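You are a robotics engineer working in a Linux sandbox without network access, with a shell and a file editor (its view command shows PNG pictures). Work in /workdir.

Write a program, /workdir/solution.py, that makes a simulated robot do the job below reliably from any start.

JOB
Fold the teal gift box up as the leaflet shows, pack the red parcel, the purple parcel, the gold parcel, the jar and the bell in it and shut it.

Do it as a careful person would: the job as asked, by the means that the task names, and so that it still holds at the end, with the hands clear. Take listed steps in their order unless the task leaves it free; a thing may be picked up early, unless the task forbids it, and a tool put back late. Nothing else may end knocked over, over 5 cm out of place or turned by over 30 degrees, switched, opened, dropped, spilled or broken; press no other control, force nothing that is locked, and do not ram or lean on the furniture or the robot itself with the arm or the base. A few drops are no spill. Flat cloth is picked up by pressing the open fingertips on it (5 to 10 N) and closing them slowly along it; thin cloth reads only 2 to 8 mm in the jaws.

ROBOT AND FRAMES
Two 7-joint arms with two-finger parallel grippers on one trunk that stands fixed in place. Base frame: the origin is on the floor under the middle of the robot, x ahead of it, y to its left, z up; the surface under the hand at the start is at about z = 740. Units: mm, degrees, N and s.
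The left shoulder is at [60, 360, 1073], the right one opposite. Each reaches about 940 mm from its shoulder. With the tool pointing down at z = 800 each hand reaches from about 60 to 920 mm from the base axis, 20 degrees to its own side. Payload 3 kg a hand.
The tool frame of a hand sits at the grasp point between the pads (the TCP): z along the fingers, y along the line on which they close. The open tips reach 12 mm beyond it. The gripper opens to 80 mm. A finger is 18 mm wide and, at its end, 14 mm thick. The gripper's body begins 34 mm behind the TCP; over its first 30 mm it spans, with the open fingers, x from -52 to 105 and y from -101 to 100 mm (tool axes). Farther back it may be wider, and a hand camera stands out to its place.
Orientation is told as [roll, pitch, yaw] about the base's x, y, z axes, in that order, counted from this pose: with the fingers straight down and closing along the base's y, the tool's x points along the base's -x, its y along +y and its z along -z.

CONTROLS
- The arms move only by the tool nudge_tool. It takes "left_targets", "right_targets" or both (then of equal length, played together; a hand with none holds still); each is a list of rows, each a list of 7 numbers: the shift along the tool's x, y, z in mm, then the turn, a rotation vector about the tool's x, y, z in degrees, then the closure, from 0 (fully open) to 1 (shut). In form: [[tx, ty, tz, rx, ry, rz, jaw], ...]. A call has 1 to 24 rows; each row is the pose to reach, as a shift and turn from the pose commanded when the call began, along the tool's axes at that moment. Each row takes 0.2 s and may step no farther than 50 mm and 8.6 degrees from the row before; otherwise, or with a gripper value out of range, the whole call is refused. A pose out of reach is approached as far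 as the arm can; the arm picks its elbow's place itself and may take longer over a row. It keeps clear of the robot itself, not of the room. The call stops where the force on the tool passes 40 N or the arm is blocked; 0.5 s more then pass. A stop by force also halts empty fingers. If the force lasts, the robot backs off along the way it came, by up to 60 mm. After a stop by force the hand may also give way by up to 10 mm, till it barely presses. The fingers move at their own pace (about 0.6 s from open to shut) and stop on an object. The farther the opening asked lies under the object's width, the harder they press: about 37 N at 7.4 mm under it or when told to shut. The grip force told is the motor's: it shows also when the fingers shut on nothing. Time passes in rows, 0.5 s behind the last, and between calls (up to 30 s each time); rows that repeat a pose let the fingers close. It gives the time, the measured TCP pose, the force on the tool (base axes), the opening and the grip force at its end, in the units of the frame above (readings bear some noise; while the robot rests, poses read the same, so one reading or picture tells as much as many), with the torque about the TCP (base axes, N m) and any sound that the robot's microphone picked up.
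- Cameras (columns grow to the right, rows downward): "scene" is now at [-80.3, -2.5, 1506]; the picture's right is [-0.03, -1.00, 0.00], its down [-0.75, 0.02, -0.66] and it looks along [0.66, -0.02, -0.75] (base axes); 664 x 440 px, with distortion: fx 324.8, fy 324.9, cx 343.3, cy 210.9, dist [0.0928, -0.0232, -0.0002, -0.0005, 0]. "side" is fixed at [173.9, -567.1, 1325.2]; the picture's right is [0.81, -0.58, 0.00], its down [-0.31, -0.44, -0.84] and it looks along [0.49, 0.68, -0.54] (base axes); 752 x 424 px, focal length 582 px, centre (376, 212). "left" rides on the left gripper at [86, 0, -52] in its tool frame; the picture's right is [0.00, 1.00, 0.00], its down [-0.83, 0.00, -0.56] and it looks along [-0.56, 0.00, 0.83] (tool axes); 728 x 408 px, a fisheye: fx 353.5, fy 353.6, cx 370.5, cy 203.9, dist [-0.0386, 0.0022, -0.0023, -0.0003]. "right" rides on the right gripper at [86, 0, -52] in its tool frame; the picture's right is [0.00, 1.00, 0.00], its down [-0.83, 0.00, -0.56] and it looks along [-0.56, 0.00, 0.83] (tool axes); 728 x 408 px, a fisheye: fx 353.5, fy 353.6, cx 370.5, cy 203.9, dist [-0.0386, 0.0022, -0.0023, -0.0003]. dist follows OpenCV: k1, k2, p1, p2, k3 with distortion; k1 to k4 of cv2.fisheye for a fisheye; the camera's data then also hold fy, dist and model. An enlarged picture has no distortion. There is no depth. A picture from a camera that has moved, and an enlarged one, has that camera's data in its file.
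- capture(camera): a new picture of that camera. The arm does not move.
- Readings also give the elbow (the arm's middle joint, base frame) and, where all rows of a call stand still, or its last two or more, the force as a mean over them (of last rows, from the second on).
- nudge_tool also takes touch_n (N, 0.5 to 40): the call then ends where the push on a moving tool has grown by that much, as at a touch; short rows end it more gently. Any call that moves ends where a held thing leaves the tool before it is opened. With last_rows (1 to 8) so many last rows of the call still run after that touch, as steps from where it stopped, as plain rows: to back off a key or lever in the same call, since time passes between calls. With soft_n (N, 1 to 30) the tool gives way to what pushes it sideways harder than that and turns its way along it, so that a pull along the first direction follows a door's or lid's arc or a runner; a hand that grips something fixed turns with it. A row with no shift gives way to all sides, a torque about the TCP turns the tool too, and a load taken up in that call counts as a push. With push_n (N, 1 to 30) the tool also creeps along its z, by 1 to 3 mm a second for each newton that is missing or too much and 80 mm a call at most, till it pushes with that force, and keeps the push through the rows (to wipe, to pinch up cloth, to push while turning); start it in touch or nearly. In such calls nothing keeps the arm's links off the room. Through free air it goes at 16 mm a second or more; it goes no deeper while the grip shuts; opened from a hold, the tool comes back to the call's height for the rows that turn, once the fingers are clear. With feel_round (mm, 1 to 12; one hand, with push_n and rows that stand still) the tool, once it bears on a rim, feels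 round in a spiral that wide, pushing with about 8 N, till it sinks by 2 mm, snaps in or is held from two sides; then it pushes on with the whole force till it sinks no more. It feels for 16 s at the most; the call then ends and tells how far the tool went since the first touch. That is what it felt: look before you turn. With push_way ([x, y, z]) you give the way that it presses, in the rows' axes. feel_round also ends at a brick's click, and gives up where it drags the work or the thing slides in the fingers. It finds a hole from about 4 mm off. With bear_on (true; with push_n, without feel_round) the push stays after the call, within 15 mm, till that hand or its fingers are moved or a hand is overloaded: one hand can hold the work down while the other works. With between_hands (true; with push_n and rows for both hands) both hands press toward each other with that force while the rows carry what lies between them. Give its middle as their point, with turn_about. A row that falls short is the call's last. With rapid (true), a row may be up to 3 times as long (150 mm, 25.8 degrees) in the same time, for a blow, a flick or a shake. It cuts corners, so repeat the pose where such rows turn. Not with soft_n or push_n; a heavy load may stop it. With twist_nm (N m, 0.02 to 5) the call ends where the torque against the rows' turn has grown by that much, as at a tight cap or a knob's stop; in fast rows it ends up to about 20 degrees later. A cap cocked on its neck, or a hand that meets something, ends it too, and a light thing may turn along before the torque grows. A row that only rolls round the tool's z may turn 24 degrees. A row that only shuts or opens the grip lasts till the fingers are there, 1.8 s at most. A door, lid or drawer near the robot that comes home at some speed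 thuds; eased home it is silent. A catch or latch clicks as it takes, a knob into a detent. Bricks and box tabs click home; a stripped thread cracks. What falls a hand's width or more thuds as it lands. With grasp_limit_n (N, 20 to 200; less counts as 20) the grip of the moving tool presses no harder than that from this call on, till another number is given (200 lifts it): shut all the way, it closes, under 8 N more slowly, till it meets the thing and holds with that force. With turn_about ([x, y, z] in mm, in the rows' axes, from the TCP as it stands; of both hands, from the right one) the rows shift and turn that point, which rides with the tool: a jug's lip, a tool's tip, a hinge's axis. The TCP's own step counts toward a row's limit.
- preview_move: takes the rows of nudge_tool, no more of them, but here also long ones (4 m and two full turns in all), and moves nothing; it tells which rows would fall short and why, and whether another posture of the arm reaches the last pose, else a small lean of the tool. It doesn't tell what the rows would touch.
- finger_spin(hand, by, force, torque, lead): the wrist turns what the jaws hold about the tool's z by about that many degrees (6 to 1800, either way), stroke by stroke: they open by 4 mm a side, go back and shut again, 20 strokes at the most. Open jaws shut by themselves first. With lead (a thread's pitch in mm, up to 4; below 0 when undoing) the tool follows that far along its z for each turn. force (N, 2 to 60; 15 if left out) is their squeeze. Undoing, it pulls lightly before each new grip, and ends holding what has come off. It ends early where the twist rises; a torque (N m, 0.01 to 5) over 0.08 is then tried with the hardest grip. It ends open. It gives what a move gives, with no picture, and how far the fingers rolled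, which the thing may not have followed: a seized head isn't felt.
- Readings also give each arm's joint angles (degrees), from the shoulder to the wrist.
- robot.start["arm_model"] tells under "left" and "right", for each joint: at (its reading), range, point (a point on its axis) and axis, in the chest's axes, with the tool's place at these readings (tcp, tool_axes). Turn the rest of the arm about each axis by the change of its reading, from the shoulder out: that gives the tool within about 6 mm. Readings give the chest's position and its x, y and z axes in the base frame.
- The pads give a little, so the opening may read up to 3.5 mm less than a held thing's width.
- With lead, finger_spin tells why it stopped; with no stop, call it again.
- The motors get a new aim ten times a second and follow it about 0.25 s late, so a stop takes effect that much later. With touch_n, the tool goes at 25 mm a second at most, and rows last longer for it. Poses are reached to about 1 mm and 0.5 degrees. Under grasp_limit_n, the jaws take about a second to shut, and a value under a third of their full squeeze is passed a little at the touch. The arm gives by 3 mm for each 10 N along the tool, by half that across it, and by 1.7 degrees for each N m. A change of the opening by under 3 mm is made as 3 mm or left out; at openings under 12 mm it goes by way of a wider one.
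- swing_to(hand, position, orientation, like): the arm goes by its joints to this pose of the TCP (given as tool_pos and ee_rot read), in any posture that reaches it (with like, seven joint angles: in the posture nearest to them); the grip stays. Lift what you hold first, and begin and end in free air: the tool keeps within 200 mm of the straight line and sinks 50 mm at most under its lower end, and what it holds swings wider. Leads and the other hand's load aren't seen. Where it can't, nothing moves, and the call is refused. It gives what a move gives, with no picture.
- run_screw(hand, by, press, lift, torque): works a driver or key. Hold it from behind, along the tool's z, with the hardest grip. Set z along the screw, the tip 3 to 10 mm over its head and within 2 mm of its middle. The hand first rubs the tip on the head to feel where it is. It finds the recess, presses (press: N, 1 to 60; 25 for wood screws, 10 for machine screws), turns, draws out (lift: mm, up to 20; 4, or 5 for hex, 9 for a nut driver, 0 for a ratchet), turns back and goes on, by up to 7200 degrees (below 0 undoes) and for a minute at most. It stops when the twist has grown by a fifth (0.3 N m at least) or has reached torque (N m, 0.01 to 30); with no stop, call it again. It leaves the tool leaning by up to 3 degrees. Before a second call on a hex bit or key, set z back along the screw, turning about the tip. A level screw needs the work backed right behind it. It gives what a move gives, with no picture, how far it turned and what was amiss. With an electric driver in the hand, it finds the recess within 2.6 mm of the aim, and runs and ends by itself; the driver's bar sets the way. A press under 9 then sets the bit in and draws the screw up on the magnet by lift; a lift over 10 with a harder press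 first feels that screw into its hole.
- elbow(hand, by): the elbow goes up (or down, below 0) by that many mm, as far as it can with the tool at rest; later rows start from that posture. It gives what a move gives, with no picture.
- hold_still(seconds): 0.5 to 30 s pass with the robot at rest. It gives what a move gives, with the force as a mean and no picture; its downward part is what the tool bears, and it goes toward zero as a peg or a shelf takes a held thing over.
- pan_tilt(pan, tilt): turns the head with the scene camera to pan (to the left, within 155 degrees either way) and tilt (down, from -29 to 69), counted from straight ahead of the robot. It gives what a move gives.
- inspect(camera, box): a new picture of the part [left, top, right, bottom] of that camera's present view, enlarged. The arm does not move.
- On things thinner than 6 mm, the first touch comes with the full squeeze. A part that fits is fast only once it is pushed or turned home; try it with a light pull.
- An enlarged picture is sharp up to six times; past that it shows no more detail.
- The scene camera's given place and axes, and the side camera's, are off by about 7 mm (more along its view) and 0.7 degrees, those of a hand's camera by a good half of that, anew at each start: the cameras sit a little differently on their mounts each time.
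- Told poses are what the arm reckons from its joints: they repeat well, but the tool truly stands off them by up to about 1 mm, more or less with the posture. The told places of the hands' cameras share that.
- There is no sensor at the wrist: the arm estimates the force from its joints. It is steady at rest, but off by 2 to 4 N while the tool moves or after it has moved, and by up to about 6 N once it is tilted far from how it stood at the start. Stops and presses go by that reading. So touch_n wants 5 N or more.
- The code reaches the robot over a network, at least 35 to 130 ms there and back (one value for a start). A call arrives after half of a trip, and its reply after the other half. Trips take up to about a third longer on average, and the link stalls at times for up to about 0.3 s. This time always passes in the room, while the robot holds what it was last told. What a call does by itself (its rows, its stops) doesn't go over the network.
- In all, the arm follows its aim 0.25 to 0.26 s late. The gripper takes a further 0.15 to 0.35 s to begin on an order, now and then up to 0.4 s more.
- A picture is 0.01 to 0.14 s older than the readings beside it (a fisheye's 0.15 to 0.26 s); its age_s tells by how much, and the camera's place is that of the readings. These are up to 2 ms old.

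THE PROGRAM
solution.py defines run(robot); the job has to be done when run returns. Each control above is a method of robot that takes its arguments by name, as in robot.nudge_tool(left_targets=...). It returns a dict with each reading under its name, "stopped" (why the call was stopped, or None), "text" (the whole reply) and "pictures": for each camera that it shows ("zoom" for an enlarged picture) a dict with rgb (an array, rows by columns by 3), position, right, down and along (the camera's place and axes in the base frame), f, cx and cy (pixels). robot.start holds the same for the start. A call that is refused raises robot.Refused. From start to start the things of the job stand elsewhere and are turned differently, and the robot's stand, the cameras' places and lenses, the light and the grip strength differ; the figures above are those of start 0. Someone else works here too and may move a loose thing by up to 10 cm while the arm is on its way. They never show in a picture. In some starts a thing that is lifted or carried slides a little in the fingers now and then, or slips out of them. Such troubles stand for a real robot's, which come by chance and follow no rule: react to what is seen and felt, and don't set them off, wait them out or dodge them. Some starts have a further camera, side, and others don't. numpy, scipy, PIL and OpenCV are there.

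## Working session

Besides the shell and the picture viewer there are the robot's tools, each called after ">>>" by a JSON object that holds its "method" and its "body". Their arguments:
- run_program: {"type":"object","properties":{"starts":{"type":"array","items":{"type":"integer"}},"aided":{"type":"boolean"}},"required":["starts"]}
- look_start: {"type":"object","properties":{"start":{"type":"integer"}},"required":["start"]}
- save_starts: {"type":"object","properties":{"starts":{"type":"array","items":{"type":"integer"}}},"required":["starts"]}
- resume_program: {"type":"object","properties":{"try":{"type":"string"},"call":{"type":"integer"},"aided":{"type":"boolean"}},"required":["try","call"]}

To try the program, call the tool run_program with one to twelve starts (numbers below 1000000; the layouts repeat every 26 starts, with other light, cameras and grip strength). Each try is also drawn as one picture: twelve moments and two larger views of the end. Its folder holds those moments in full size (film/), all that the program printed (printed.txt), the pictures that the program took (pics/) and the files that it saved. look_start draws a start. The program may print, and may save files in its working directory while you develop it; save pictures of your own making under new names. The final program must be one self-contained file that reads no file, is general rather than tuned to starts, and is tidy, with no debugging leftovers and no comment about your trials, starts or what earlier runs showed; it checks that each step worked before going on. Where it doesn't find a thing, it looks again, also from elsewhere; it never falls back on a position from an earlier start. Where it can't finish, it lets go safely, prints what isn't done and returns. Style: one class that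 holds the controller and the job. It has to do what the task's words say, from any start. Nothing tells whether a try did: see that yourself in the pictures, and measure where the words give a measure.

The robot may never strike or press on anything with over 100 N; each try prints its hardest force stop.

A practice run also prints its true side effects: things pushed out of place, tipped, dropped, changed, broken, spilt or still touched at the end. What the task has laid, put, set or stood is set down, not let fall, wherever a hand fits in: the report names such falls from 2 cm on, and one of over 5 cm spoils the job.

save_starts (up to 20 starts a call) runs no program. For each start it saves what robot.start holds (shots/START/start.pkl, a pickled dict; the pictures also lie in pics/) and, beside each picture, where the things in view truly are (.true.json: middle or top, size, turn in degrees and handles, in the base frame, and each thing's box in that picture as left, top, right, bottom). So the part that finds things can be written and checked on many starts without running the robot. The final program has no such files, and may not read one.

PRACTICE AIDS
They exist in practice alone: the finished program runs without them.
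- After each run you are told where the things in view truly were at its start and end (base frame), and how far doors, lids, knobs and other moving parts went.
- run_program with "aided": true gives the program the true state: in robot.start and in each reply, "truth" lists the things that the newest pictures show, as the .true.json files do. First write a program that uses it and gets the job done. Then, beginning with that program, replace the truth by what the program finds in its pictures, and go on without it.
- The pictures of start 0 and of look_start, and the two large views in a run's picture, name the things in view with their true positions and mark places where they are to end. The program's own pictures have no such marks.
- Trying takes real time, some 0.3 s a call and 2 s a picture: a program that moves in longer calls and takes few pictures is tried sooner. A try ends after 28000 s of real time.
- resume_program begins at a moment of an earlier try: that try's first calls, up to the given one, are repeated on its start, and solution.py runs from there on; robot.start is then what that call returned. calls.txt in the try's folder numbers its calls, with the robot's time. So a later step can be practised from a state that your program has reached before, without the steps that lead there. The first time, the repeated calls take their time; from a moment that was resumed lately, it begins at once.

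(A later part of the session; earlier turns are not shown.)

>>> {"method": "run_program", "body": {"starts": [27,29,33,46,2,5,9,10,34,38], "aided": true}}

```text
start 27: the program ran to its end; ended at 437 s after 292 calls; force stops 3, the hardest at 40 N; side effects: none; picture: runs/076_start27/film.png
truly, at the start (base frame, mm): teal gift box middle [667.0, 306.0, 741.0], turned 4.0 degrees; red parcel middle [556.0, 25.0, 757.0], turned 176.0 degrees; teal gift box inside top [667.0, 308.0, 743.0], turned 4.0 degrees; purple parcel middle [682.0, 33.0, 757.0], turned -87.0 degrees; gold parcel middle [867.0, -4.0, 757.0], turned 28.0 degrees; jar middle [763.0, -117.0, 756.0], turned 19.0 degrees; bell middle [545.0, -74.0, 757.0], turned -55.0 degrees; teal gift box back wall middle [660.0, 403.0, 741.0], turned to -0.0 degrees (shut 90.0, open 0.0); teal gift box left side middle [523.0, 296.0, 741.0], turned to 0.0 degrees (shut 90.0, open 0.0); teal gift box left back ear middle [517.0, 392.0, 741.0], turned to 0.0 degrees (shut 90.0, open 0.0); teal gift box front wall middle [673.0, 209.0, 741.0], turned to -0.0 degrees (shut 90.0, open 0.0); teal gift box left front ear middle [530.0, 197.0, 741.0], turned to -0.0 degrees (shut 90.0, open 0.0); teal gift box lid middle [654.0, 494.0, 741.0], turned to 0.0 degrees (shut 90.0, open 0.0); teal gift box wall top middle [675.0, 184.0, 741.0], turned to -0.0 degrees (shut 90.0, open 0.0); teal gift box left lid wing middle [520.0, 488.0, 741.0], turned to 0.0 degrees (shut 90.0, open 0.0); red saddle middle [648.0, -245.0, 760.0], turned -5.0 degrees
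truly, at the end (base frame, mm): teal gift box middle [528.0, 316.0, 741.0], turned -90.0 degrees; red parcel middle [556.0, 25.0, 757.0], turned 176.0 degrees; teal gift box inside top [530.0, 316.0, 743.0], turned -90.0 degrees; purple parcel middle [682.0, 33.0, 757.0], turned -87.0 degrees; gold parcel middle [867.0, -4.0, 757.0], turned 28.0 degrees; jar middle [763.0, -117.0, 756.0], turned 19.0 degrees; bell middle [545.0, -74.0, 757.0], turned -55.0 degrees; teal gift box left side middle [528.0, 448.0, 761.0], turned to 61.6 degrees (shut 90.0, open 0.0); teal gift box left front ear middle [429.0, 448.0, 761.0], turned to -0.0 degrees (shut 90.0, open 0.0); teal gift box left back ear middle [624.0, 449.0, 761.0], turned to 0.1 degrees (shut 90.0, open 0.0); rattle middle [523.0, 765.0, 780.0], turned -90.0 degrees; red wheel with axle middle [568.0, -370.0, 768.0], turned -69.0 degrees; teal gift box front wall middle [431.0, 316.0, 742.0], turned to 0.0 degrees (shut 90.0, open 0.0); red wheel with axle middle [648.0, -370.0, 768.0], turned -69.0 degrees; teal gift box wall top middle [406.0, 316.0, 742.0], turned to -0.1 degrees (shut 90.0, open 0.0); teal gift box inner wall middle [380.0, 316.0, 741.0], turned to -0.0 degrees (shut 90.0, open 0.0)
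truly, parts that move: teal gift box back wall turns from 90 (shut) to 0 (open) degrees: -0 at the start, -0.5 to 0.1 on the way, 0 at the end; teal gift box left side turns from 90 (shut) to 0 (open) degrees: 0 at the start, 0 to 115.9 on the way, 61.6 at the end; teal gift box left back ear turns from 90 (shut) to 0 (open) degrees: 0 at the start, 0 to 0.1 on the way, 0.1 at the end; teal gift box front wall turns from 90 (shut) to 0 (open) degrees: -0 at the start, -0 to 0.8 on the way, 0 at the end; teal gift box left front ear turns from 90 (shut) to 0 (open) degrees: -0 at the start, -0 to -0 on the way, -0 at the end; teal gift box lid turns from 90 (shut) to 0 (open) degrees: 0 at the start, -0.1 to 0.1 on the way, 0 at the end; teal gift box wall top turns from 90 (shut) to 0 (open) degrees: -0 at the start, -0.1 to -0 on the way, -0.1 at the end; teal gift box left lid wing turns from 90 (shut) to 0 (open) degrees: 0 at the start, 0 to 0.2 on the way, 0.2 at the end

start 29: the program ran to its end; ended at 755 s after 496 calls; force stops 0; side effects: none; picture: runs/076_start29/film.png
truly, at the start (base frame, mm): teal gift box middle [545.0, 219.0, 741.0], turned 3.0 degrees; red parcel middle [388.0, -72.0, 757.0], turned 160.0 degrees; teal gift box inside top [545.0, 221.0, 743.0], turned 3.0 degrees; purple parcel middle [519.0, -70.0, 757.0], turned -105.0 degrees; gold parcel middle [682.0, -68.0, 757.0], turned -172.0 degrees; jar middle [721.0, -166.0, 756.0], turned 101.0 degrees; bell middle [488.0, -191.0, 757.0], turned -37.0 degrees; teal gift box right back ear middle [684.0, 321.0, 741.0], turned to 0.0 degrees (shut 90.0, open 0.0); teal gift box back wall middle [541.0, 315.0, 741.0], turned to -0.0 degrees (shut 90.0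, open 0.0); teal gift box right lid wing middle [670.0, 416.0, 741.0], turned to 0.0 degrees (shut 90.0, open 0.0); teal gift box lid middle [536.0, 407.0, 741.0], turned to 0.0 degrees (shut 90.0, open 0.0); teal gift box right side middle [689.0, 225.0, 741.0], turned to 0.0 degrees (shut 90.0, open 0.0); red saddle middle [498.0, -345.0, 760.0], turned -5.0 degrees; wish box leaflet middle [860.0, 194.0, 873.0], turned -88.0 degrees; wooden elephant middle [614.0, -452.0, 791.0], turned -86.0 degrees; teal gift box lid flap middle [532.0, 494.0, 741.0], turned to 0.0 degrees (shut 90.0, open 0.0)
truly, at the end (base frame, mm): teal gift box middle [442.0, 244.0, 741.0], turned -91.0 degrees; red parcel middle [448.0, 323.0, 760.0], turned 179.0 degrees; teal gift box inside top [444.0, 244.0, 743.0], turned -91.0 degrees; purple parcel middle [445.0, 273.0, 760.0], turned 179.0 degrees; gold parcel middle [446.0, 173.0, 760.0], turned 179.0 degrees; jar middle [422.0, 222.0, 759.0], turned 134.0 degrees; bell middle [474.0, 223.0, 760.0], turned -11.0 degrees; red wheel with axle middle [498.0, -470.0, 768.0], turned -69.0 degrees; wooden elephant middle [614.0, -452.0, 791.0], turned -86.0 degrees; red wheel with axle middle [418.0, -470.0, 768.0], turned -69.0 degrees; rattle middle [373.0, 665.0, 780.0], turned -90.0 degrees; teal gift box left lid wing middle [448.0, 361.0, 768.0], turned to 87.6 degrees (shut 90.0, open 0.0); teal gift box left side middle [444.0, 365.0, 764.0], turned to 90.0 degrees (shut 90.0, open 0.0); red saddle middle [498.0, -345.0, 760.0], turned -5.0 degrees; teal gift box left back ear middle [515.0, 339.0, 764.0], turned to 89.4 degrees (shut 90.0, open 0.0); yellow seat middle [403.0, -345.0, 751.0], turned 3.0 degrees
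truly, parts that move: teal gift box right back ear turns from 90 (shut) to 0 (open) degrees: 0 at the start, -74.7 to 159.2 on the way, 89.4 at the end; teal gift box back wall turns from 90 (shut) to 0 (open) degrees: -0 at the start, -1.4 to 90.5 on the way, 87.3 at the end; teal gift box right lid wing turns from 90 (shut) to 0 (open) degrees: 0 at the start, 0 to 97.9 on the way, 87.8 at the end; teal gift box lid turns from 90 (shut) to 0 (open) degrees: 0 at the start, -0.1 to 93.5 on the way, 93.5 at the end; teal gift box right side turns from 90 (shut) to 0 (open) degrees: 0 at the start, 0 to 159.5 on the way, 90.9 at the end; teal gift box lid flap turns from 90 (shut) to 0 (open) degrees: 0 at the start, -2.4 to 114.7 on the way, 86.1 at the end; teal gift box left lid wing turns from 90 (shut) to 0 (open) degrees: 0 at the start, 0 to 93.7 on the way, 87.6 at the end; teal gift box front wall turns from 90 (shut) to 0 (open) degrees: -0 at the start, -0 to 91.2 on the way, 89.4 at the end

start 33: the program ran to its end; ended at 894 s after 601 calls; force stops 2, the hardest at 40 N; side effects: none; picture: runs/076_start33/film.png
truly, at the start (base frame, mm): teal gift box middle [666.0, 207.0, 741.0], turned -28.0 degrees; red parcel middle [825.0, -292.0, 757.0], turned -111.0 degrees; teal gift box inside top [667.0, 208.0, 743.0], turned -28.0 degrees; purple parcel middle [653.0, -138.0, 757.0], turned -75.0 degrees; gold parcel middle [894.0, -152.0, 757.0], turned -103.0 degrees; jar middle [559.0, -95.0, 756.0], turned 145.0 degrees; bell middle [614.0, -244.0, 757.0], turned -4.0 degrees; teal gift box left front ear middle [492.0, 187.0, 741.0], turned to -0.0 degrees (shut 90.0, open 0.0); teal gift box front wall middle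 [621.0, 121.0, 741.0], turned to -0.0 degrees (shut 90.0, open 0.0); teal gift box wall top middle [608.0, 98.0, 741.0], turned to -0.0 degrees (shut 90.0, open 0.0); teal gift box inner wall middle [596.0, 76.0, 741.0], turned to 0.0 degrees (shut 90.0, open 0.0); teal gift box left side middle [539.0, 274.0, 741.0], turned to 0.0 degrees (shut 90.0, open 0.0); yellow seat middle [603.0, -395.0, 751.0], turned 3.0 degrees; red saddle middle [698.0, -395.0, 760.0], turned -5.0 degrees; teal gift box left back ear middle [584.0, 359.0, 741.0], turned to 0.0 degrees (shut 90.0, open 0.0); teal gift box back wall middle [712.0, 292.0, 741.0], turned to -0.0 degrees (shut 90.0, open 0.0)
truly, at the end (base frame, mm): teal gift box middle [589.0, 149.0, 741.0], turned -90.0 degrees; red parcel middle [597.0, 229.0, 760.0], turned -179.0 degrees; teal gift box inside top [590.0, 149.0, 743.0], turned -90.0 degrees; purple parcel middle [593.0, 179.0, 760.0], turned -179.0 degrees; gold parcel middle [596.0, 78.0, 760.0], turned 179.0 degrees; jar middle [570.0, 129.0, 759.0], turned 166.0 degrees; bell middle [623.0, 130.0, 760.0], turned 34.0 degrees; rattle middle [573.0, 615.0, 780.0], turned -90.0 degrees; red wheel with axle middle [618.0, -520.0, 768.0], turned -69.0 degrees; yellow seat middle [603.0, -395.0, 751.0], turned 3.0 degrees; red wheel with axle middle [698.0, -520.0, 768.0], turned -69.0 degrees; silver parcel middle [573.0, 730.0, 757.0], turned -88.0 degrees; red saddle middle [698.0, -395.0, 760.0], turned -5.0 degrees; teal gift box left side middle [589.0, 270.0, 764.0], turned to 90.0 degrees (shut 90.0, open 0.0); teal gift box left lid wing middle [593.0, 267.0, 768.0], turned to 87.6 degrees (shut 90.0, open 0.0); teal gift box left front ear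 middle [518.0, 242.0, 764.0], turned to 89.6 degrees (shut 90.0, open 0.0)
truly, parts that move: teal gift box left front ear turns from 90 (shut) to 0 (open) degrees: -0 at the start, -74.1 to 161 on the way, 89.6 at the end; teal gift box front wall turns from 90 (shut) to 0 (open) degrees: -0 at the start, -0.1 to 91.2 on the way, 89.4 at the end; teal gift box wall top turns from 90 (shut) to 0 (open) degrees: -0 at the start, -0.1 to 99 on the way, 81.5 at the end; teal gift box inner wall turns from 90 (shut) to 0 (open) degrees: 0 at the start, 0 to 108.7 on the way, 97.5 at the end; teal gift box left side turns from 90 (shut) to 0 (open) degrees: 0 at the start, 0 to 159.3 on the way, 90 at the end; teal gift box left back ear turns from 90 (shut) to 0 (open) degrees: 0 at the start, -74.1 to 159.8 on the way, 89.4 at the end; teal gift box back wall turns from 90 (shut) to 0 (open) degrees: -0 at the start, -1.5 to 90.5 on the way, 87.2 at the end; teal gift box left lid wing turns from 90 (shut) to 0 (open) degrees: 0 at the start, -0.2 to 92.7 on the way, 87.6 at the end

start 46: the program ran to its end; ended at 322 s after 210 calls; force stops 0; side effects: none; picture: runs/076_start46/film.png
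truly, at the start (base frame, mm): teal gift box middle [716.0, 222.0, 741.0], turned -1.0 degrees; red parcel middle [679.0, -84.0, 757.0], turned -72.0 degrees; teal gift box inside top [716.0, 223.0, 743.0], turned -1.0 degrees; purple parcel middle [697.0, -227.0, 757.0], turned -68.0 degrees; gold parcel middle [885.0, -185.0, 757.0], turned 151.0 degrees; jar middle [613.0, -191.0, 756.0], turned 149.0 degrees; bell middle [778.0, -214.0, 757.0], turned -80.0 degrees; teal gift box front wall middle [714.0, 125.0, 741.0], turned to -0.0 degrees (shut 90.0, open 0.0); teal gift box left side middle [572.0, 224.0, 741.0], turned to 0.0 degrees (shut 90.0, open 0.0); teal gift box left front ear middle [570.0, 125.0, 741.0], turned to -0.0 degrees (shut 90.0, open 0.0); teal gift box wall top middle [713.0, 99.0, 741.0], turned to -0.0 degrees (shut 90.0, open 0.0); teal gift box inner wall middle [713.0, 74.0, 741.0], turned to 0.0 degrees (shut 90.0, open 0.0); yellow seat middle [653.0, -345.0, 751.0], turned 3.0 degrees; teal gift box back wall middle [718.0, 319.0, 741.0], turned to -0.0 degrees (shut 90.0, open 0.0); red wheel with axle middle [668.0, -470.0, 768.0], turned -69.0 degrees; teal gift box left back ear middle [574.0, 321.0, 741.0], turned to 0.0 degrees (shut 90.0, open 0.0)
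truly, at the end (base frame, mm): teal gift box middle [629.0, 239.0, 742.0], turned -89.0 degrees; red parcel middle [679.0, -84.0, 757.0], turned -72.0 degrees; teal gift box inside top [630.0, 239.0, 743.0], turned -89.0 degrees; purple parcel middle [697.0, -227.0, 757.0], turned -68.0 degrees; gold parcel middle [885.0, -185.0, 757.0], turned 151.0 degrees; jar middle [613.0, -191.0, 756.0], turned 149.0 degrees; bell middle [778.0, -214.0, 757.0], turned -80.0 degrees; rattle middle [623.0, 665.0, 780.0], turned -90.0 degrees; teal gift box left front ear middle [527.0, 373.0, 759.0], turned to -0.0 degrees (shut 90.0, open 0.0); red wheel with axle middle [668.0, -470.0, 768.0], turned -69.0 degrees; teal gift box left side middle [626.0, 375.0, 760.0], turned to 52.6 degrees (shut 90.0, open 0.0); yellow seat middle [653.0, -345.0, 751.0], turned 3.0 degrees; red wheel with axle middle [748.0, -470.0, 768.0], turned -69.0 degrees; silver parcel middle [623.0, 780.0, 757.0], turned -88.0 degrees; teal gift box left back ear middle [722.0, 376.0, 759.0], turned to 0.1 degrees (shut 90.0, open 0.0); teal gift box inner wall middle [481.0, 237.0, 742.0], turned to -0.0 degrees (shut 90.0, open 0.0)
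truly, parts that move: teal gift box front wall turns from 90 (shut) to 0 (open) degrees: -0 at the start, -0.1 to 0.2 on the way, 0.1 at the end; teal gift box left side turns from 90 (shut) to 0 (open) degrees: 0 at the start, 0 to 100.4 on the way, 52.6 at the end; teal gift box left front ear turns from 90 (shut) to 0 (open) degrees: -0 at the start, -0 to -0 on the way, -0 at the end; teal gift box wall top turns from 90 (shut) to 0 (open) degrees: -0 at the start, -0 to -0 on the way, -0 at the end; teal gift box inner wall turns from 90 (shut) to 0 (open) degrees: 0 at the start, 0 to 0 on the way, -0 at the end; teal gift box back wall turns from 90 (shut) to 0 (open) degrees: -0 at the start, -0.3 to 0.1 on the way, -0 at the end; teal gift box left back ear turns from 90 (shut) to 0 (open) degrees: 0 at the start, 0 to 0.1 on the way, 0.1 at the end; teal gift box left lid wing turns from 90 (shut) to 0 (open) degrees: 0 at the start, 0 to 0.1 on the way, 0.1 at the end

start 2: the program ran to its end; ended at 775 s after 553 calls; force stops 0; side effects: none; picture: runs/076_start2/film.png
truly, at the start (base frame, mm): teal gift box middle [532.0, 159.0, 741.0], turned 18.0 degrees; red parcel middle [470.0, -79.0, 757.0], turned -2.0 degrees; teal gift box inside top [531.0, 160.0, 743.0], turned 18.0 degrees; purple parcel middle [808.0, -160.0, 757.0], turned -145.0 degrees; gold parcel middle [656.0, -165.0, 757.0], turned 176.0 degrees; jar middle [466.0, -269.0, 756.0], turned 79.0 degrees; bell middle [437.0, -186.0, 757.0], turned 104.0 degrees; red saddle middle [548.0, -395.0, 760.0], turned -5.0 degrees; teal gift box right side middle [669.0, 204.0, 741.0], turned to 0.0 degrees (shut 90.0, open 0.0); yellow seat middle [453.0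, -395.0, 751.0], turned 3.0 degrees; teal gift box right back ear middle [639.0, 295.0, 741.0], turned to 0.0 degrees (shut 90.0, open 0.0); teal gift box right front ear middle [700.0, 109.0, 741.0], turned to -0.0 degrees (shut 90.0, open 0.0); teal gift box back wall middle [502.0, 251.0, 741.0], turned to -0.0 degrees (shut 90.0, open 0.0); teal gift box front wall middle [562.0, 67.0, 741.0], turned to -0.0 degrees (shut 90.0, open 0.0); wish box leaflet middle [905.0, 138.0, 873.0], turned -93.0 degrees; red wheel with axle middle [548.0, -520.0, 768.0], turned -69.0 degrees
truly, at the end (base frame, mm): teal gift box middle [485.0, 203.0, 741.0], turned -89.0 degrees; red parcel middle [486.0, 284.0, 760.0], turned 0.0 degrees; teal gift box inside top [487.0, 203.0, 743.0], turned -89.0 degrees; purple parcel middle [485.0, 234.0, 760.0], turned -180.0 degrees; gold parcel middle [488.0, 133.0, 760.0], turned -180.0 degrees; jar middle [464.0, 179.0, 759.0], turned 116.0 degrees; bell middle [513.0, 182.0, 760.0], turned 130.0 degrees; rattle middle [423.0, 615.0, 780.0], turned -90.0 degrees; red wheel with axle middle [468.0, -520.0, 768.0], turned -69.0 degrees; red wheel with axle middle [548.0, -520.0, 768.0], turned -69.0 degrees; wooden elephant middle [664.0, -502.0, 791.0], turned -86.0 degrees; red saddle middle [548.0, -395.0, 760.0], turned -5.0 degrees; yellow seat middle [453.0, -395.0, 751.0], turned 3.0 degrees; teal gift box left lid wing middle [638.0, 333.0, 827.0], turned to 52.0 degrees (shut 90.0, open 0.0); silver parcel middle [423.0, 730.0, 757.0], turned -88.0 degrees; teal gift box left side middle [483.0, 324.0, 764.0], turned to 91.2 degrees (shut 90.0, open 0.0)
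truly, parts that move: teal gift box right side turns from 90 (shut) to 0 (open) degrees: 0 at the start, 0 to 159.7 on the way, 91.6 at the end; teal gift box right back ear turns from 90 (shut) to 0 (open) degrees: 0 at the start, -75.4 to 159.8 on the way, 89 at the end; teal gift box right front ear turns from 90 (shut) to 0 (open) degrees: -0 at the start, -75.5 to 164.4 on the way, 89.6 at the end; teal gift box back wall turns from 90 (shut) to 0 (open) degrees: -0 at the start, -1.9 to 47.6 on the way, 39.9 at the end; teal gift box front wall turns from 90 (shut) to 0 (open) degrees: -0 at the start, -0 to 91.1 on the way, 89.4 at the end; teal gift box lid flap turns from 90 (shut) to 0 (open) degrees: 0 at the start, -2.4 to 106.1 on the way, 59.3 at the end; teal gift box lid turns from 90 (shut) to 0 (open) degrees: -0 at the start, -0.1 to 12.8 on the way, 0.3 at the end; teal gift box left side turns from 90 (shut) to 0 (open) degrees: 0 at the start, 0 to 159 on the way, 91.2 at the end

start 5: the program ran to its end; ended at 773 s after 523 calls; force stops 0; side effects: none; picture: runs/076_start5/film.png
truly, at the start (base frame, mm): teal gift box middle [567.0, 217.0, 741.0], turned 20.0 degrees; red parcel middle [529.0, -145.0, 757.0], turned 115.0 degrees; teal gift box inside top [567.0, 218.0, 743.0], turned 20.0 degrees; purple parcel middle [636.0, -83.0, 757.0], turned -103.0 degrees; gold parcel middle [775.0, -158.0, 757.0], turned -3.0 degrees; jar middle [431.0, -193.0, 756.0], turned 93.0 degrees; bell middle [480.0, -26.0, 757.0], turned -41.0 degrees; red saddle middle [598.0, -345.0, 760.0], turned -5.0 degrees; yellow seat middle [503.0, -345.0, 751.0], turned 3.0 degrees; red wheel with axle middle [518.0, -470.0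, 768.0], turned -69.0 degrees; red wheel with axle middle [598.0, -470.0, 768.0], turned -69.0 degrees; teal gift box front wall middle [600.0, 126.0, 741.0], turned to -0.0 degrees (shut 90.0, open 0.0); teal gift box wall top middle [609.0, 101.0, 741.0], turned to -0.0 degrees (shut 90.0, open 0.0); teal gift box inner wall middle [617.0, 77.0, 741.0], turned to -0.0 degrees (shut 90.0, open 0.0); teal gift box back wall middle [534.0, 308.0, 741.0], turned to -0.0 degrees (shut 90.0, open 0.0); wooden elephant middle [714.0, -452.0, 791.0], turned -86.0 degrees
truly, at the end (base frame, mm): teal gift box middle [502.0, 199.0, 741.0], turned -90.0 degrees; red parcel middle [511.0, 277.0, 760.0], turned 0.0 degrees; teal gift box inside top [503.0, 199.0, 743.0], turned -90.0 degrees; purple parcel middle [510.0, 226.0, 760.0], turned 180.0 degrees; gold parcel middle [511.0, 126.0, 760.0], turned 0.0 degrees; jar middle [483.0, 176.0, 759.0], turned 118.0 degrees; bell middle [535.0, 178.0, 760.0], turned -28.0 degrees; rattle middle [473.0, 665.0, 780.0], turned -90.0 degrees; red wheel with axle middle [518.0, -470.0, 768.0], turned -69.0 degrees; red wheel with axle middle [598.0, -470.0, 768.0], turned -69.0 degrees; yellow seat middle [503.0, -345.0, 751.0], turned 3.0 degrees; wooden elephant middle [714.0, -452.0, 791.0], turned -86.0 degrees; teal gift box left lid wing middle [507.0, 317.0, 769.0], turned to 87.6 degrees (shut 90.0, open 0.0); teal gift box left side middle [502.0, 321.0, 764.0], turned to 89.9 degrees (shut 90.0, open 0.0); red saddle middle [598.0, -345.0, 760.0], turned -5.0 degrees; silver parcel middle [473.0, 780.0, 757.0], turned -88.0 degrees
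truly, parts that move: teal gift box front wall turns from 90 (shut) to 0 (open) degrees: -0 at the start, -0.1 to 91.1 on the way, 89.4 at the end; teal gift box wall top turns from 90 (shut) to 0 (open) degrees: -0 at the start, -0 to 98.9 on the way, 81.1 at the end; teal gift box inner wall turns from 90 (shut) to 0 (open) degrees: -0 at the start, -0 to 107.4 on the way, 97.9 at the end; teal gift box back wall turns from 90 (shut) to 0 (open) degrees: -0 at the start, -1.4 to 90.5 on the way, 87.2 at the end; teal gift box lid flap turns from 90 (shut) to 0 (open) degrees: 0 at the start, -2.6 to 116.6 on the way, 86.4 at the end; teal gift box lid turns from 90 (shut) to 0 (open) degrees: -0 at the start, -0.1 to 93.1 on the way, 93.1 at the end; teal gift box right lid wing turns from 90 (shut) to 0 (open) degrees: 0 at the start, 0 to 96.7 on the way, 87.6 at the end; teal gift box left back ear turns from 90 (shut) to 0 (open) degrees: 0 at the start, -74.8 to 159.2 on the way, 89.4 at the end

start 9: the program ran to its end; ended at 768 s after 547 calls; force stops 1, the hardest at 43 N; side effects: none; picture: runs/076_start9/film.png
truly, at the start (base frame, mm): teal gift box middle [598.0, 191.0, 741.0], turned 27.0 degrees; red parcel middle [555.0, -41.0, 757.0], turned 4.0 degrees; teal gift box inside top [597.0, 192.0, 743.0], turned 27.0 degrees; purple parcel middle [666.0, -168.0, 757.0], turned 40.0 degrees; gold parcel middle [444.0, -98.0, 757.0], turned -95.0 degrees; jar middle [757.0, -212.0, 756.0], turned 0.0 degrees; bell middle [558.0, -177.0, 757.0], turned -159.0 degrees; teal gift box back wall middle [554.0, 277.0, 741.0], turned to -0.0 degrees (shut 90.0, open 0.0); teal gift box lid middle [512.0, 358.0, 741.0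], turned to -0.0 degrees (shut 90.0, open 0.0); teal gift box left back ear middle [426.0, 210.0, 741.0], turned to 0.0 degrees (shut 90.0, open 0.0); red saddle middle [598.0, -345.0, 760.0], turned -5.0 degrees; teal gift box left lid wing middle [392.0, 299.0, 741.0], turned to 0.0 degrees (shut 90.0, open 0.0); teal gift box left side middle [470.0, 125.0, 741.0], turned to 0.0 degrees (shut 90.0, open 0.0); yellow seat middle [503.0, -345.0, 751.0], turned 3.0 degrees; teal gift box right back ear middle [682.0, 342.0, 741.0], turned to 0.0 degrees (shut 90.0, open 0.0); teal gift box lid flap middle [472.0, 436.0, 741.0], turned to 0.0 degrees (shut 90.0, open 0.0)
truly, at the end (base frame, mm): teal gift box middle [482.0, 164.0, 741.0], turned -97.0 degrees; red parcel middle [498.0, 240.0, 760.0], turned -7.0 degrees; teal gift box inside top [484.0, 164.0, 743.0], turned -97.0 degrees; purple parcel middle [489.0, 190.0, 760.0], turned -8.0 degrees; gold parcel middle [480.0, 90.0, 760.0], turned 172.0 degrees; jar middle [459.0, 143.0, 759.0], turned 30.0 degrees; bell middle [514.0, 135.0, 760.0], turned -146.0 degrees; rattle middle [473.0, 665.0, 780.0], turned -90.0 degrees; red wheel with axle middle [518.0, -470.0, 768.0], turned -69.0 degrees; red wheel with axle middle [598.0, -470.0, 768.0], turned -69.0 degrees; yellow seat middle [503.0, -345.0, 751.0], turned 3.0 degrees; wooden elephant middle [714.0, -452.0, 791.0], turned -86.0 degrees; teal gift box left lid wing middle [619.0, 276.0, 843.0], turned to 51.9 degrees (shut 90.0, open 0.0); red saddle middle [598.0, -345.0, 760.0], turned -5.0 degrees; silver parcel middle [473.0, 780.0, 757.0], turned -88.0 degrees; teal gift box left side middle [497.0, 284.0, 764.0], turned to 91.2 degrees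 (shut 90.0, open 0.0)
truly, parts that move: teal gift box back wall turns from 90 (shut) to 0 (open) degrees: -0 at the start, -1.4 to 83.9 on the way, 79.1 at the end; teal gift box lid turns from 90 (shut) to 0 (open) degrees: -0 at the start, -0.3 to 61.2 on the way, 26.3 at the end; teal gift box left back ear turns from 90 (shut) to 0 (open) degrees: 0 at the start, -74.7 to 160.4 on the way, 89.2 at the end; teal gift box left lid wing turns from 90 (shut) to 0 (open) degrees: 0 at the start, 0 to 93.9 on the way, 51.9 at the end; teal gift box left side turns from 90 (shut) to 0 (open) degrees: 0 at the start, 0 to 159.5 on the way, 91.2 at the end; teal gift box right back ear turns from 90 (shut) to 0 (open) degrees: 0 at the start, -72.5 to 172 on the way, 89.3 at the end; teal gift box lid flap turns from 90 (shut) to 0 (open) degrees: 0 at the start, -3 to 105.3 on the way, 58.5 at the end; teal gift box right lid wing turns from 90 (shut) to 0 (open) degrees: 0 at the start, 0 to 103.3 on the way, 55.8 at the end

start 10: the program ran to its end; ended at 831 s after 580 calls; force stops 1, the hardest at 40 N; side effects: none; picture: runs/076_start10/film.png
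truly, at the start (base frame, mm): teal gift box middle [603.0, 225.0, 741.0], turned 27.0 degrees; red parcel middle [748.0, -289.0, 757.0], turned 54.0 degrees; teal gift box inside top [602.0, 226.0, 743.0], turned 27.0 degrees; purple parcel middle [605.0, -95.0, 757.0], turned 17.0 degrees; gold parcel middle [742.0, -109.0, 757.0], turned -35.0 degrees; jar middle [483.0, -126.0, 756.0], turned -85.0 degrees; bell middle [486.0, -238.0, 757.0], turned -94.0 degrees; red saddle middle [598.0, -395.0, 760.0], turned -5.0 degrees; yellow seat middle [503.0, -395.0, 751.0], turned 3.0 degrees; wooden elephant middle [714.0, -502.0, 791.0], turned -86.0 degrees; red wheel with axle middle [598.0, -520.0, 768.0], turned -69.0 degrees; teal gift box back wall middle [559.0, 311.0, 741.0], turned to -0.0 degrees (shut 90.0, open 0.0); teal gift box front wall middle [648.0, 139.0, 741.0], turned to -0.0 degrees (shut 90.0, open 0.0); teal gift box wall top middle [660.0, 116.0, 741.0], turned to -0.0 degrees (shut 90.0, open 0.0); teal gift box left side middle [475.0, 158.0, 741.0], turned to 0.0 degrees (shut 90.0, open 0.0); red wheel with axle middle [518.0, -520.0, 768.0], turned -69.0 degrees
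truly, at the end (base frame, mm): teal gift box middle [462.0, 185.0, 741.0], turned -94.0 degrees; red parcel middle [474.0, 261.0, 760.0], turned -6.0 degrees; teal gift box inside top [464.0, 184.0, 743.0], turned -94.0 degrees; purple parcel middle [470.0, 211.0, 760.0], turned -6.0 degrees; gold parcel middle [463.0, 112.0, 760.0], turned -5.0 degrees; jar middle [441.0, 163.0, 759.0], turned -70.0 degrees; bell middle [494.0, 159.0, 760.0], turned -64.0 degrees; rattle middle [473.0, 615.0, 780.0], turned -90.0 degrees; red wheel with axle middle [518.0, -520.0, 768.0], turned -69.0 degrees; red wheel with axle middle [598.0, -520.0, 768.0], turned -69.0 degrees; yellow seat middle [503.0, -395.0, 751.0], turned 3.0 degrees; teal gift box left lid wing middle [595.0, 303.0, 843.0], turned to 52.0 degrees (shut 90.0, open 0.0); red saddle middle [598.0, -395.0, 760.0], turned -5.0 degrees; silver parcel middle [473.0, 730.0, 757.0], turned -88.0 degrees; wooden elephant middle [714.0, -502.0, 791.0], turned -86.0 degrees; teal gift box left side middle [471.0, 305.0, 764.0], turned to 91.4 degrees (shut 90.0, open 0.0)
truly, parts that move: teal gift box back wall turns from 90 (shut) to 0 (open) degrees: -0 at the start, -1.3 to 84.5 on the way, 81.6 at the end; teal gift box front wall turns from 90 (shut) to 0 (open) degrees: -0 at the start, -0 to 91.3 on the way, 89.4 at the end; teal gift box wall top turns from 90 (shut) to 0 (open) degrees: -0 at the start, -0 to 99.2 on the way, 83.3 at the end; teal gift box left side turns from 90 (shut) to 0 (open) degrees: 0 at the start, 0 to 159.4 on the way, 91.4 at the end; teal gift box lid flap turns from 90 (shut) to 0 (open) degrees: 0 at the start, -2.6 to 105.7 on the way, 58.9 at the end; teal gift box lid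 turns from 90 (shut) to 0 (open) degrees: -0 at the start, -0.1 to 53.6 on the way, 24.7 at the end; teal gift box right back ear turns from 90 (shut) to 0 (open) degrees: 0 at the start, -75.5 to 160.8 on the way, 89.4 at the end; teal gift box left back ear turns from 90 (shut) to 0 (open) degrees: 0 at the start, -74.4 to 162.7 on the way, 88.6 at the end

start 34: the program ran to its end; ended at 818 s after 572 calls; force stops 0; side effects: none; picture: runs/076_start34/film.png
truly, at the start (base frame, mm): teal gift box middle [702.0, 175.0, 741.0], turned 4.0 degrees; red parcel middle [621.0, -204.0, 757.0], turned 32.0 degrees; teal gift box inside top [702.0, 177.0, 743.0], turned 4.0 degrees; purple parcel middle [520.0, -185.0, 757.0], turned -86.0 degrees; gold parcel middle [752.0, -160.0, 757.0], turned 86.0 degrees; jar middle [600.0, -60.0, 756.0], turned 53.0 degrees; bell middle [843.0, -144.0, 757.0], turned -6.0 degrees; teal gift box left back ear middle [551.0, 261.0, 741.0], turned to 0.0 degrees (shut 90.0, open 0.0); yellow seat middle [553.0, -395.0, 751.0], turned 3.0 degrees; teal gift box left side middle [558.0, 165.0, 741.0], turned to 0.0 degrees (shut 90.0, open 0.0); red saddle middle [648.0, -395.0, 760.0], turned -5.0 degrees; teal gift box left lid wing middle [554.0, 356.0, 741.0], turned to 0.0 degrees (shut 90.0, open 0.0); red wheel with axle middle [568.0, -520.0, 768.0], turned -69.0 degrees; teal gift box left front ear middle [565.0, 66.0, 741.0], turned to -0.0 degrees (shut 90.0, open 0.0); red wheel with axle middle [648.0, -520.0, 768.0], turned -69.0 degrees; teal gift box back wall middle [695.0, 272.0, 741.0], turned to -0.0 degrees (shut 90.0, open 0.0)
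truly, at the end (base frame, mm): teal gift box middle [543.0, 143.0, 741.0], turned -90.0 degrees; red parcel middle [549.0, 219.0, 760.0], turned 0.0 degrees; teal gift box inside top [545.0, 143.0, 743.0], turned -90.0 degrees; purple parcel middle [548.0, 169.0, 760.0], turned -180.0 degrees; gold parcel middle [550.0, 68.0, 760.0], turned 0.0 degrees; jar middle [523.0, 119.0, 759.0], turned 74.0 degrees; bell middle [573.0, 120.0, 760.0], turned 28.0 degrees; rattle middle [523.0, 615.0, 780.0], turned -90.0 degrees; red wheel with axle middle [568.0, -520.0, 768.0], turned -69.0 degrees; red wheel with axle middle [648.0, -520.0, 768.0], turned -69.0 degrees; yellow seat middle [553.0, -395.0, 751.0], turned 3.0 degrees; silver parcel middle [523.0, 730.0, 757.0], turned -88.0 degrees; red saddle middle [648.0, -395.0, 760.0], turned -5.0 degrees; wooden elephant middle [764.0, -501.0, 791.0], turned -86.0 degrees; teal gift box left side middle [543.0, 263.0, 764.0], turned to 91.6 degrees (shut 90.0, open 0.0); hamper tray middle [703.0, 690.0, 755.0], turned -90.0 degrees
truly, parts that move: teal gift box left back ear turns from 90 (shut) to 0 (open) degrees: 0 at the start, -75.2 to 160.2 on the way, 89.2 at the end; teal gift box left side turns from 90 (shut) to 0 (open) degrees: 0 at the start, 0 to 159.7 on the way, 91.6 at the end; teal gift box left lid wing turns from 90 (shut) to 0 (open) degrees: 0 at the start, -0.1 to 93.3 on the way, 51.7 at the end; teal gift box left front ear turns from 90 (shut) to 0 (open) degrees: -0 at the start, -75.2 to 157.2 on the way, 89.6 at the end; teal gift box back wall turns from 90 (shut) to 0 (open) degrees: -0 at the start, -1.4 to 48.3 on the way, 39.2 at the end; teal gift box lid flap turns from 90 (shut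) to 0 (open) degrees: 0 at the start, -2.5 to 105.7 on the way, 59.1 at the end; teal gift box front wall turns from 90 (shut) to 0 (open) degrees: -0 at the start, -0.3 to 91.2 on the way, 89.4 at the end; teal gift box lid turns from 90 (shut) to 0 (open) degrees: 0 at the start, -0.1 to 12.7 on the way, 0.1 at the end

start 38: the program ran to its end; ended at 948 s after 644 calls; force stops 2, the hardest at 45 N; side effects: none; picture: runs/076_start38/film.png
truly, at the start (base frame, mm): teal gift box middle [601.0, 323.0, 741.0], turned 14.0 degrees; red parcel middle [496.0, 24.0, 757.0], turned -20.0 degrees; teal gift box inside top [601.0, 324.0, 743.0], turned 14.0 degrees; purple parcel middle [595.0, -87.0, 757.0], turned -45.0 degrees; gold parcel middle [774.0, 47.0, 757.0], turned -115.0 degrees; jar middle [817.0, -78.0, 756.0], turned 142.0 degrees; bell middle [698.0, -48.0, 757.0], turned -92.0 degrees; red saddle middle [598.0, -245.0, 760.0], turned -5.0 degrees; yellow seat middle [503.0, -245.0, 751.0], turned 3.0 degrees; teal gift box left side middle [462.0, 288.0, 741.0], turned to 0.0 degrees (shut 90.0, open 0.0); red wheel with axle middle [598.0, -370.0, 768.0], turned -69.0 degrees; teal gift box left front ear middle [486.0, 192.0, 741.0], turned to -0.0 degrees (shut 90.0, open 0.0); teal gift box left back ear middle [439.0, 381.0, 741.0], turned to 0.0 degrees (shut 90.0, open 0.0); wooden elephant middle [714.0, -351.0, 791.0], turned -86.0 degrees; red wheel with axle middle [518.0, -370.0, 768.0], turned -69.0 degrees; teal gift box front wall middle [625.0, 229.0, 741.0], turned to -0.0 degrees (shut 90.0, open 0.0)
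truly, at the end (base frame, mm): teal gift box middle [497.0, 276.0, 741.0], turned -94.0 degrees; red parcel middle [511.0, 353.0, 760.0], turned -4.0 degrees; teal gift box inside top [498.0, 276.0, 743.0], turned -94.0 degrees; purple parcel middle [508.0, 302.0, 760.0], turned -4.0 degrees; gold parcel middle [501.0, 203.0, 760.0], turned 177.0 degrees; jar middle [477.0, 252.0, 759.0], turned 159.0 degrees; bell middle [530.0, 251.0, 760.0], turned -71.0 degrees; teal gift box left lid wing middle [629.0, 396.0, 842.0], turned to 51.6 degrees (shut 90.0, open 0.0); teal gift box left side middle [504.0, 397.0, 764.0], turned to 91.4 degrees (shut 90.0, open 0.0); teal gift box left front ear middle [432.0, 373.0, 763.0], turned to 89.6 degrees (shut 90.0, open 0.0); teal gift box left back ear middle [574.0, 367.0, 763.0], turned to 89.2 degrees (shut 90.0, open 0.0); red wheel with axle middle [518.0, -370.0, 768.0], turned -69.0 degrees; teal gift box lid flap middle [649.0, 266.0, 912.0], turned to 59.5 degrees (shut 90.0, open 0.0); rattle middle [473.0, 765.0, 780.0], turned -90.0 degrees; red wheel with axle middle [598.0, -370.0, 768.0], turned -69.0 degrees; teal gift box wall top middle [426.0, 281.0, 787.0], turned to 81.9 degrees (shut 90.0, open 0.0)
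truly, parts that move: teal gift box left side turns from 90 (shut) to 0 (open) degrees: 0 at the start, 0 to 159.3 on the way, 91.4 at the end; teal gift box left front ear turns from 90 (shut) to 0 (open) degrees: -0 at the start, -73.9 to 161.3 on the way, 89.6 at the end; teal gift box left back ear turns from 90 (shut) to 0 (open) degrees: 0 at the start, -73.9 to 163.4 on the way, 89.2 at the end; teal gift box front wall turns from 90 (shut) to 0 (open) degrees: -0 at the start, -0.6 to 91.2 on the way, 89.4 at the end; teal gift box lid flap turns from 90 (shut) to 0 (open) degrees: 0 at the start, -2 to 106.3 on the way, 59.5 at the end; teal gift box lid turns from 90 (shut) to 0 (open) degrees: 0 at the start, -0.2 to 61.4 on the way, 26.1 at the end; teal gift box left lid wing turns from 90 (shut) to 0 (open) degrees: 0 at the start, -0.3 to 93.2 on the way, 51.6 at the end; teal gift box back wall turns from 90 (shut) to 0 (open) degrees: -0 at the start, -1.4 to 82.9 on the way, 80.2 at the end
```

```bash
cd /workdir; ./q 135 '!!|STOP|Error|shut\?' | grep -v "held thing left the tool" | uniq -c | sed 's/^ *1 //; s/stopped in //; s/(the readings.*//; s/the force on the tool //'
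```

```text
21:47:09
== 076_start10
      3 !! prepare: the views of the box disagree
!! rock: the side's edge has slipped off the finger
 #527 shut? False BW40/40 LID1/0 FL/59
 #548 enter_wings:1453 STOP row 5 (left hand): passed its limit at 40 N 
!! shut: row 5 (left hand): passed its limit at 40 N 
      3 !! shut: the box is not seen well
!! Not done: shut the box
== 076_start2
 #448 shut? False BW38/40 LID5/0 FL/59
!! shut: the box is not seen well
 #478 shut? False BW37/40 LID6/0 FL/59
!! shut: the box is not seen well
 #508 shut? False BW38/40 LID4/0 FL/59
!! shut: the box is not seen well
 #539 shut? False BW38/40 LID5/0 FL/59
!! shut: the box is not seen well
!! Not done: shut the box
== 076_start27
!! rock: the side's edge has slipped off the finger
 #104 rock:846 STOP short by 3.0 mm and 3.0 degrees)
 #106 rock:849 STOP short by 3.0 mm and 4.0 degrees)
!! rock: a pose is out of reach
 #107 back_off:606 STOP row 2 (right hand): passed its limit at 40 N 
 #119 prise:875 STOP short by 3.0 mm and 4.0 degrees)
 #121 prise:877 STOP short by 6.0 mm and 5.0 degrees)
 #148 push_side:936 STOP row 4 (left hand): passed its limit at 40 N 
!! fold_side: row 4 (left hand): passed its limit at 40 N 
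!! fold_side: the right side or one of its ears has sprung back
 #236 push_side:933 STOP row 9 (left hand): passed its limit at 40 N 
!! fold_side: row 9 (left hand): passed its limit at 40 N 
!! fold_side: the right side or one of its ears has sprung back
!! Not done: fold the right side and its ears; fold the left side and its ears; fold and lock the front wall; fold the back wall, flap 
== 076_start29
!! rock: the side's edge has slipped off the finger
 #449 shut? False BW39/40 LID2/0 FL/59
 #494 shut? True BW88/87 LID93/94 FL/86
!! Done.
== 076_start33
!! rock: the side's edge has slipped off the finger
 #161 push_side:933 STOP row 11 (left hand): passed its limit at 40 N 
!! fold_side: row 11 (left hand): passed its limit at 40 N 
 #228 push_side:933 STOP row 11 (right hand): passed its limit at 40 N 
!! fold_side: row 11 (right hand): passed its limit at 40 N 
!! pack_presents: the purple parcel has been moved
 #470 lower:551 STOP row 6 (right hand): changed by as much as was asked; the commanded pose now lies 
 #471 lower:551 STOP row 4 (right hand): changed by as much as was asked; the commanded pose now lies 
 #554 shut? False BW37/39 LID4/0 FL/60
 #599 shut? True BW88/87 LID93/94 FL/86
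!! Done.
== 076_start34
 #472 shut? False BW38/39 LID2/0 FL/59
!! shut: the box is not seen well
 #501 shut? False BW38/39 LID3/0 FL/59
!! shut: the box is not seen well
 #529 shut? False BW38/39 LID2/0 FL/59
!! shut: the box is not seen well
 #557 shut? False BW38/39 LID3/0 FL/59
!! shut: the box is not seen well
!! Not done: shut the box
== 076_start38
 #181 push_side:933 STOP row 11 (right hand): passed its limit at 40 N 
!! fold_side: row 11 (right hand): passed its limit at 40 N 
!! pack_presents: the purple parcel has been moved
 #592 shut? False BW37/38 LID4/0 FL/60
 #613 enter_wings:1453 STOP row 6 (left hand): passed its limit at 45 N 
!! shut: row 6 (left hand): passed its limit at 45 N 
      3 !! shut: the box is not seen well
!! Not done: shut the box
== 076_start46
!! rock: the side's edge has slipped off the finger
 #102 rock:846 STOP short by 2.0 mm and 3.0 degrees)
 #104 rock:849 STOP short by 3.0 mm and 4.0 degrees)
!! rock: a pose is out of reach
 #105 back_off:606 STOP short by 17.0 mm and 0.0 degrees)
 #152 fold_ear:953 STOP short by 9.0 mm and 0.0 degrees)
!! fold_side: a pose is out of reach
 #177 fold_ear:953 STOP short by 7.0 mm and 0.0 degrees)
!! fold_side: a pose is out of reach
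 #180 park:593 STOP short by 10.0 mm and 0.0 degrees)
!! fold_side: a pose is out of reach
 #182 back_off:606 STOP short by 17.0 mm and 0.0 degrees)
 #205 fold_ear:953 STOP short by 7.0 mm and 0.0 degrees)
!! fold_side: a pose is out of reach
!! Not done: fold the right side and its ears; fold the left side and its ears; fold and lock the front wall; fold the back wall, flap 
== 076_start5
!! prepare: the views of the box disagree
 #475 shut? False BW39/39 LID0/0 FL/59
 #521 shut? True BW87/87 LID93/93 FL/86
!! Done.
== 076_start9
!! rock: the side's edge has slipped off the finger
!! fold_lid: it found no way there; nothing moved
 #494 shut? False BW38/39 LID2/0 FL/59
 #515 enter_wings:1453 STOP row 6 (left hand): passed its limit at 43 N 
!! shut: row 6 (left hand): passed its limit at 43 N 
      3 !! shut: the box is not seen well
!! Not done: shut the box
```

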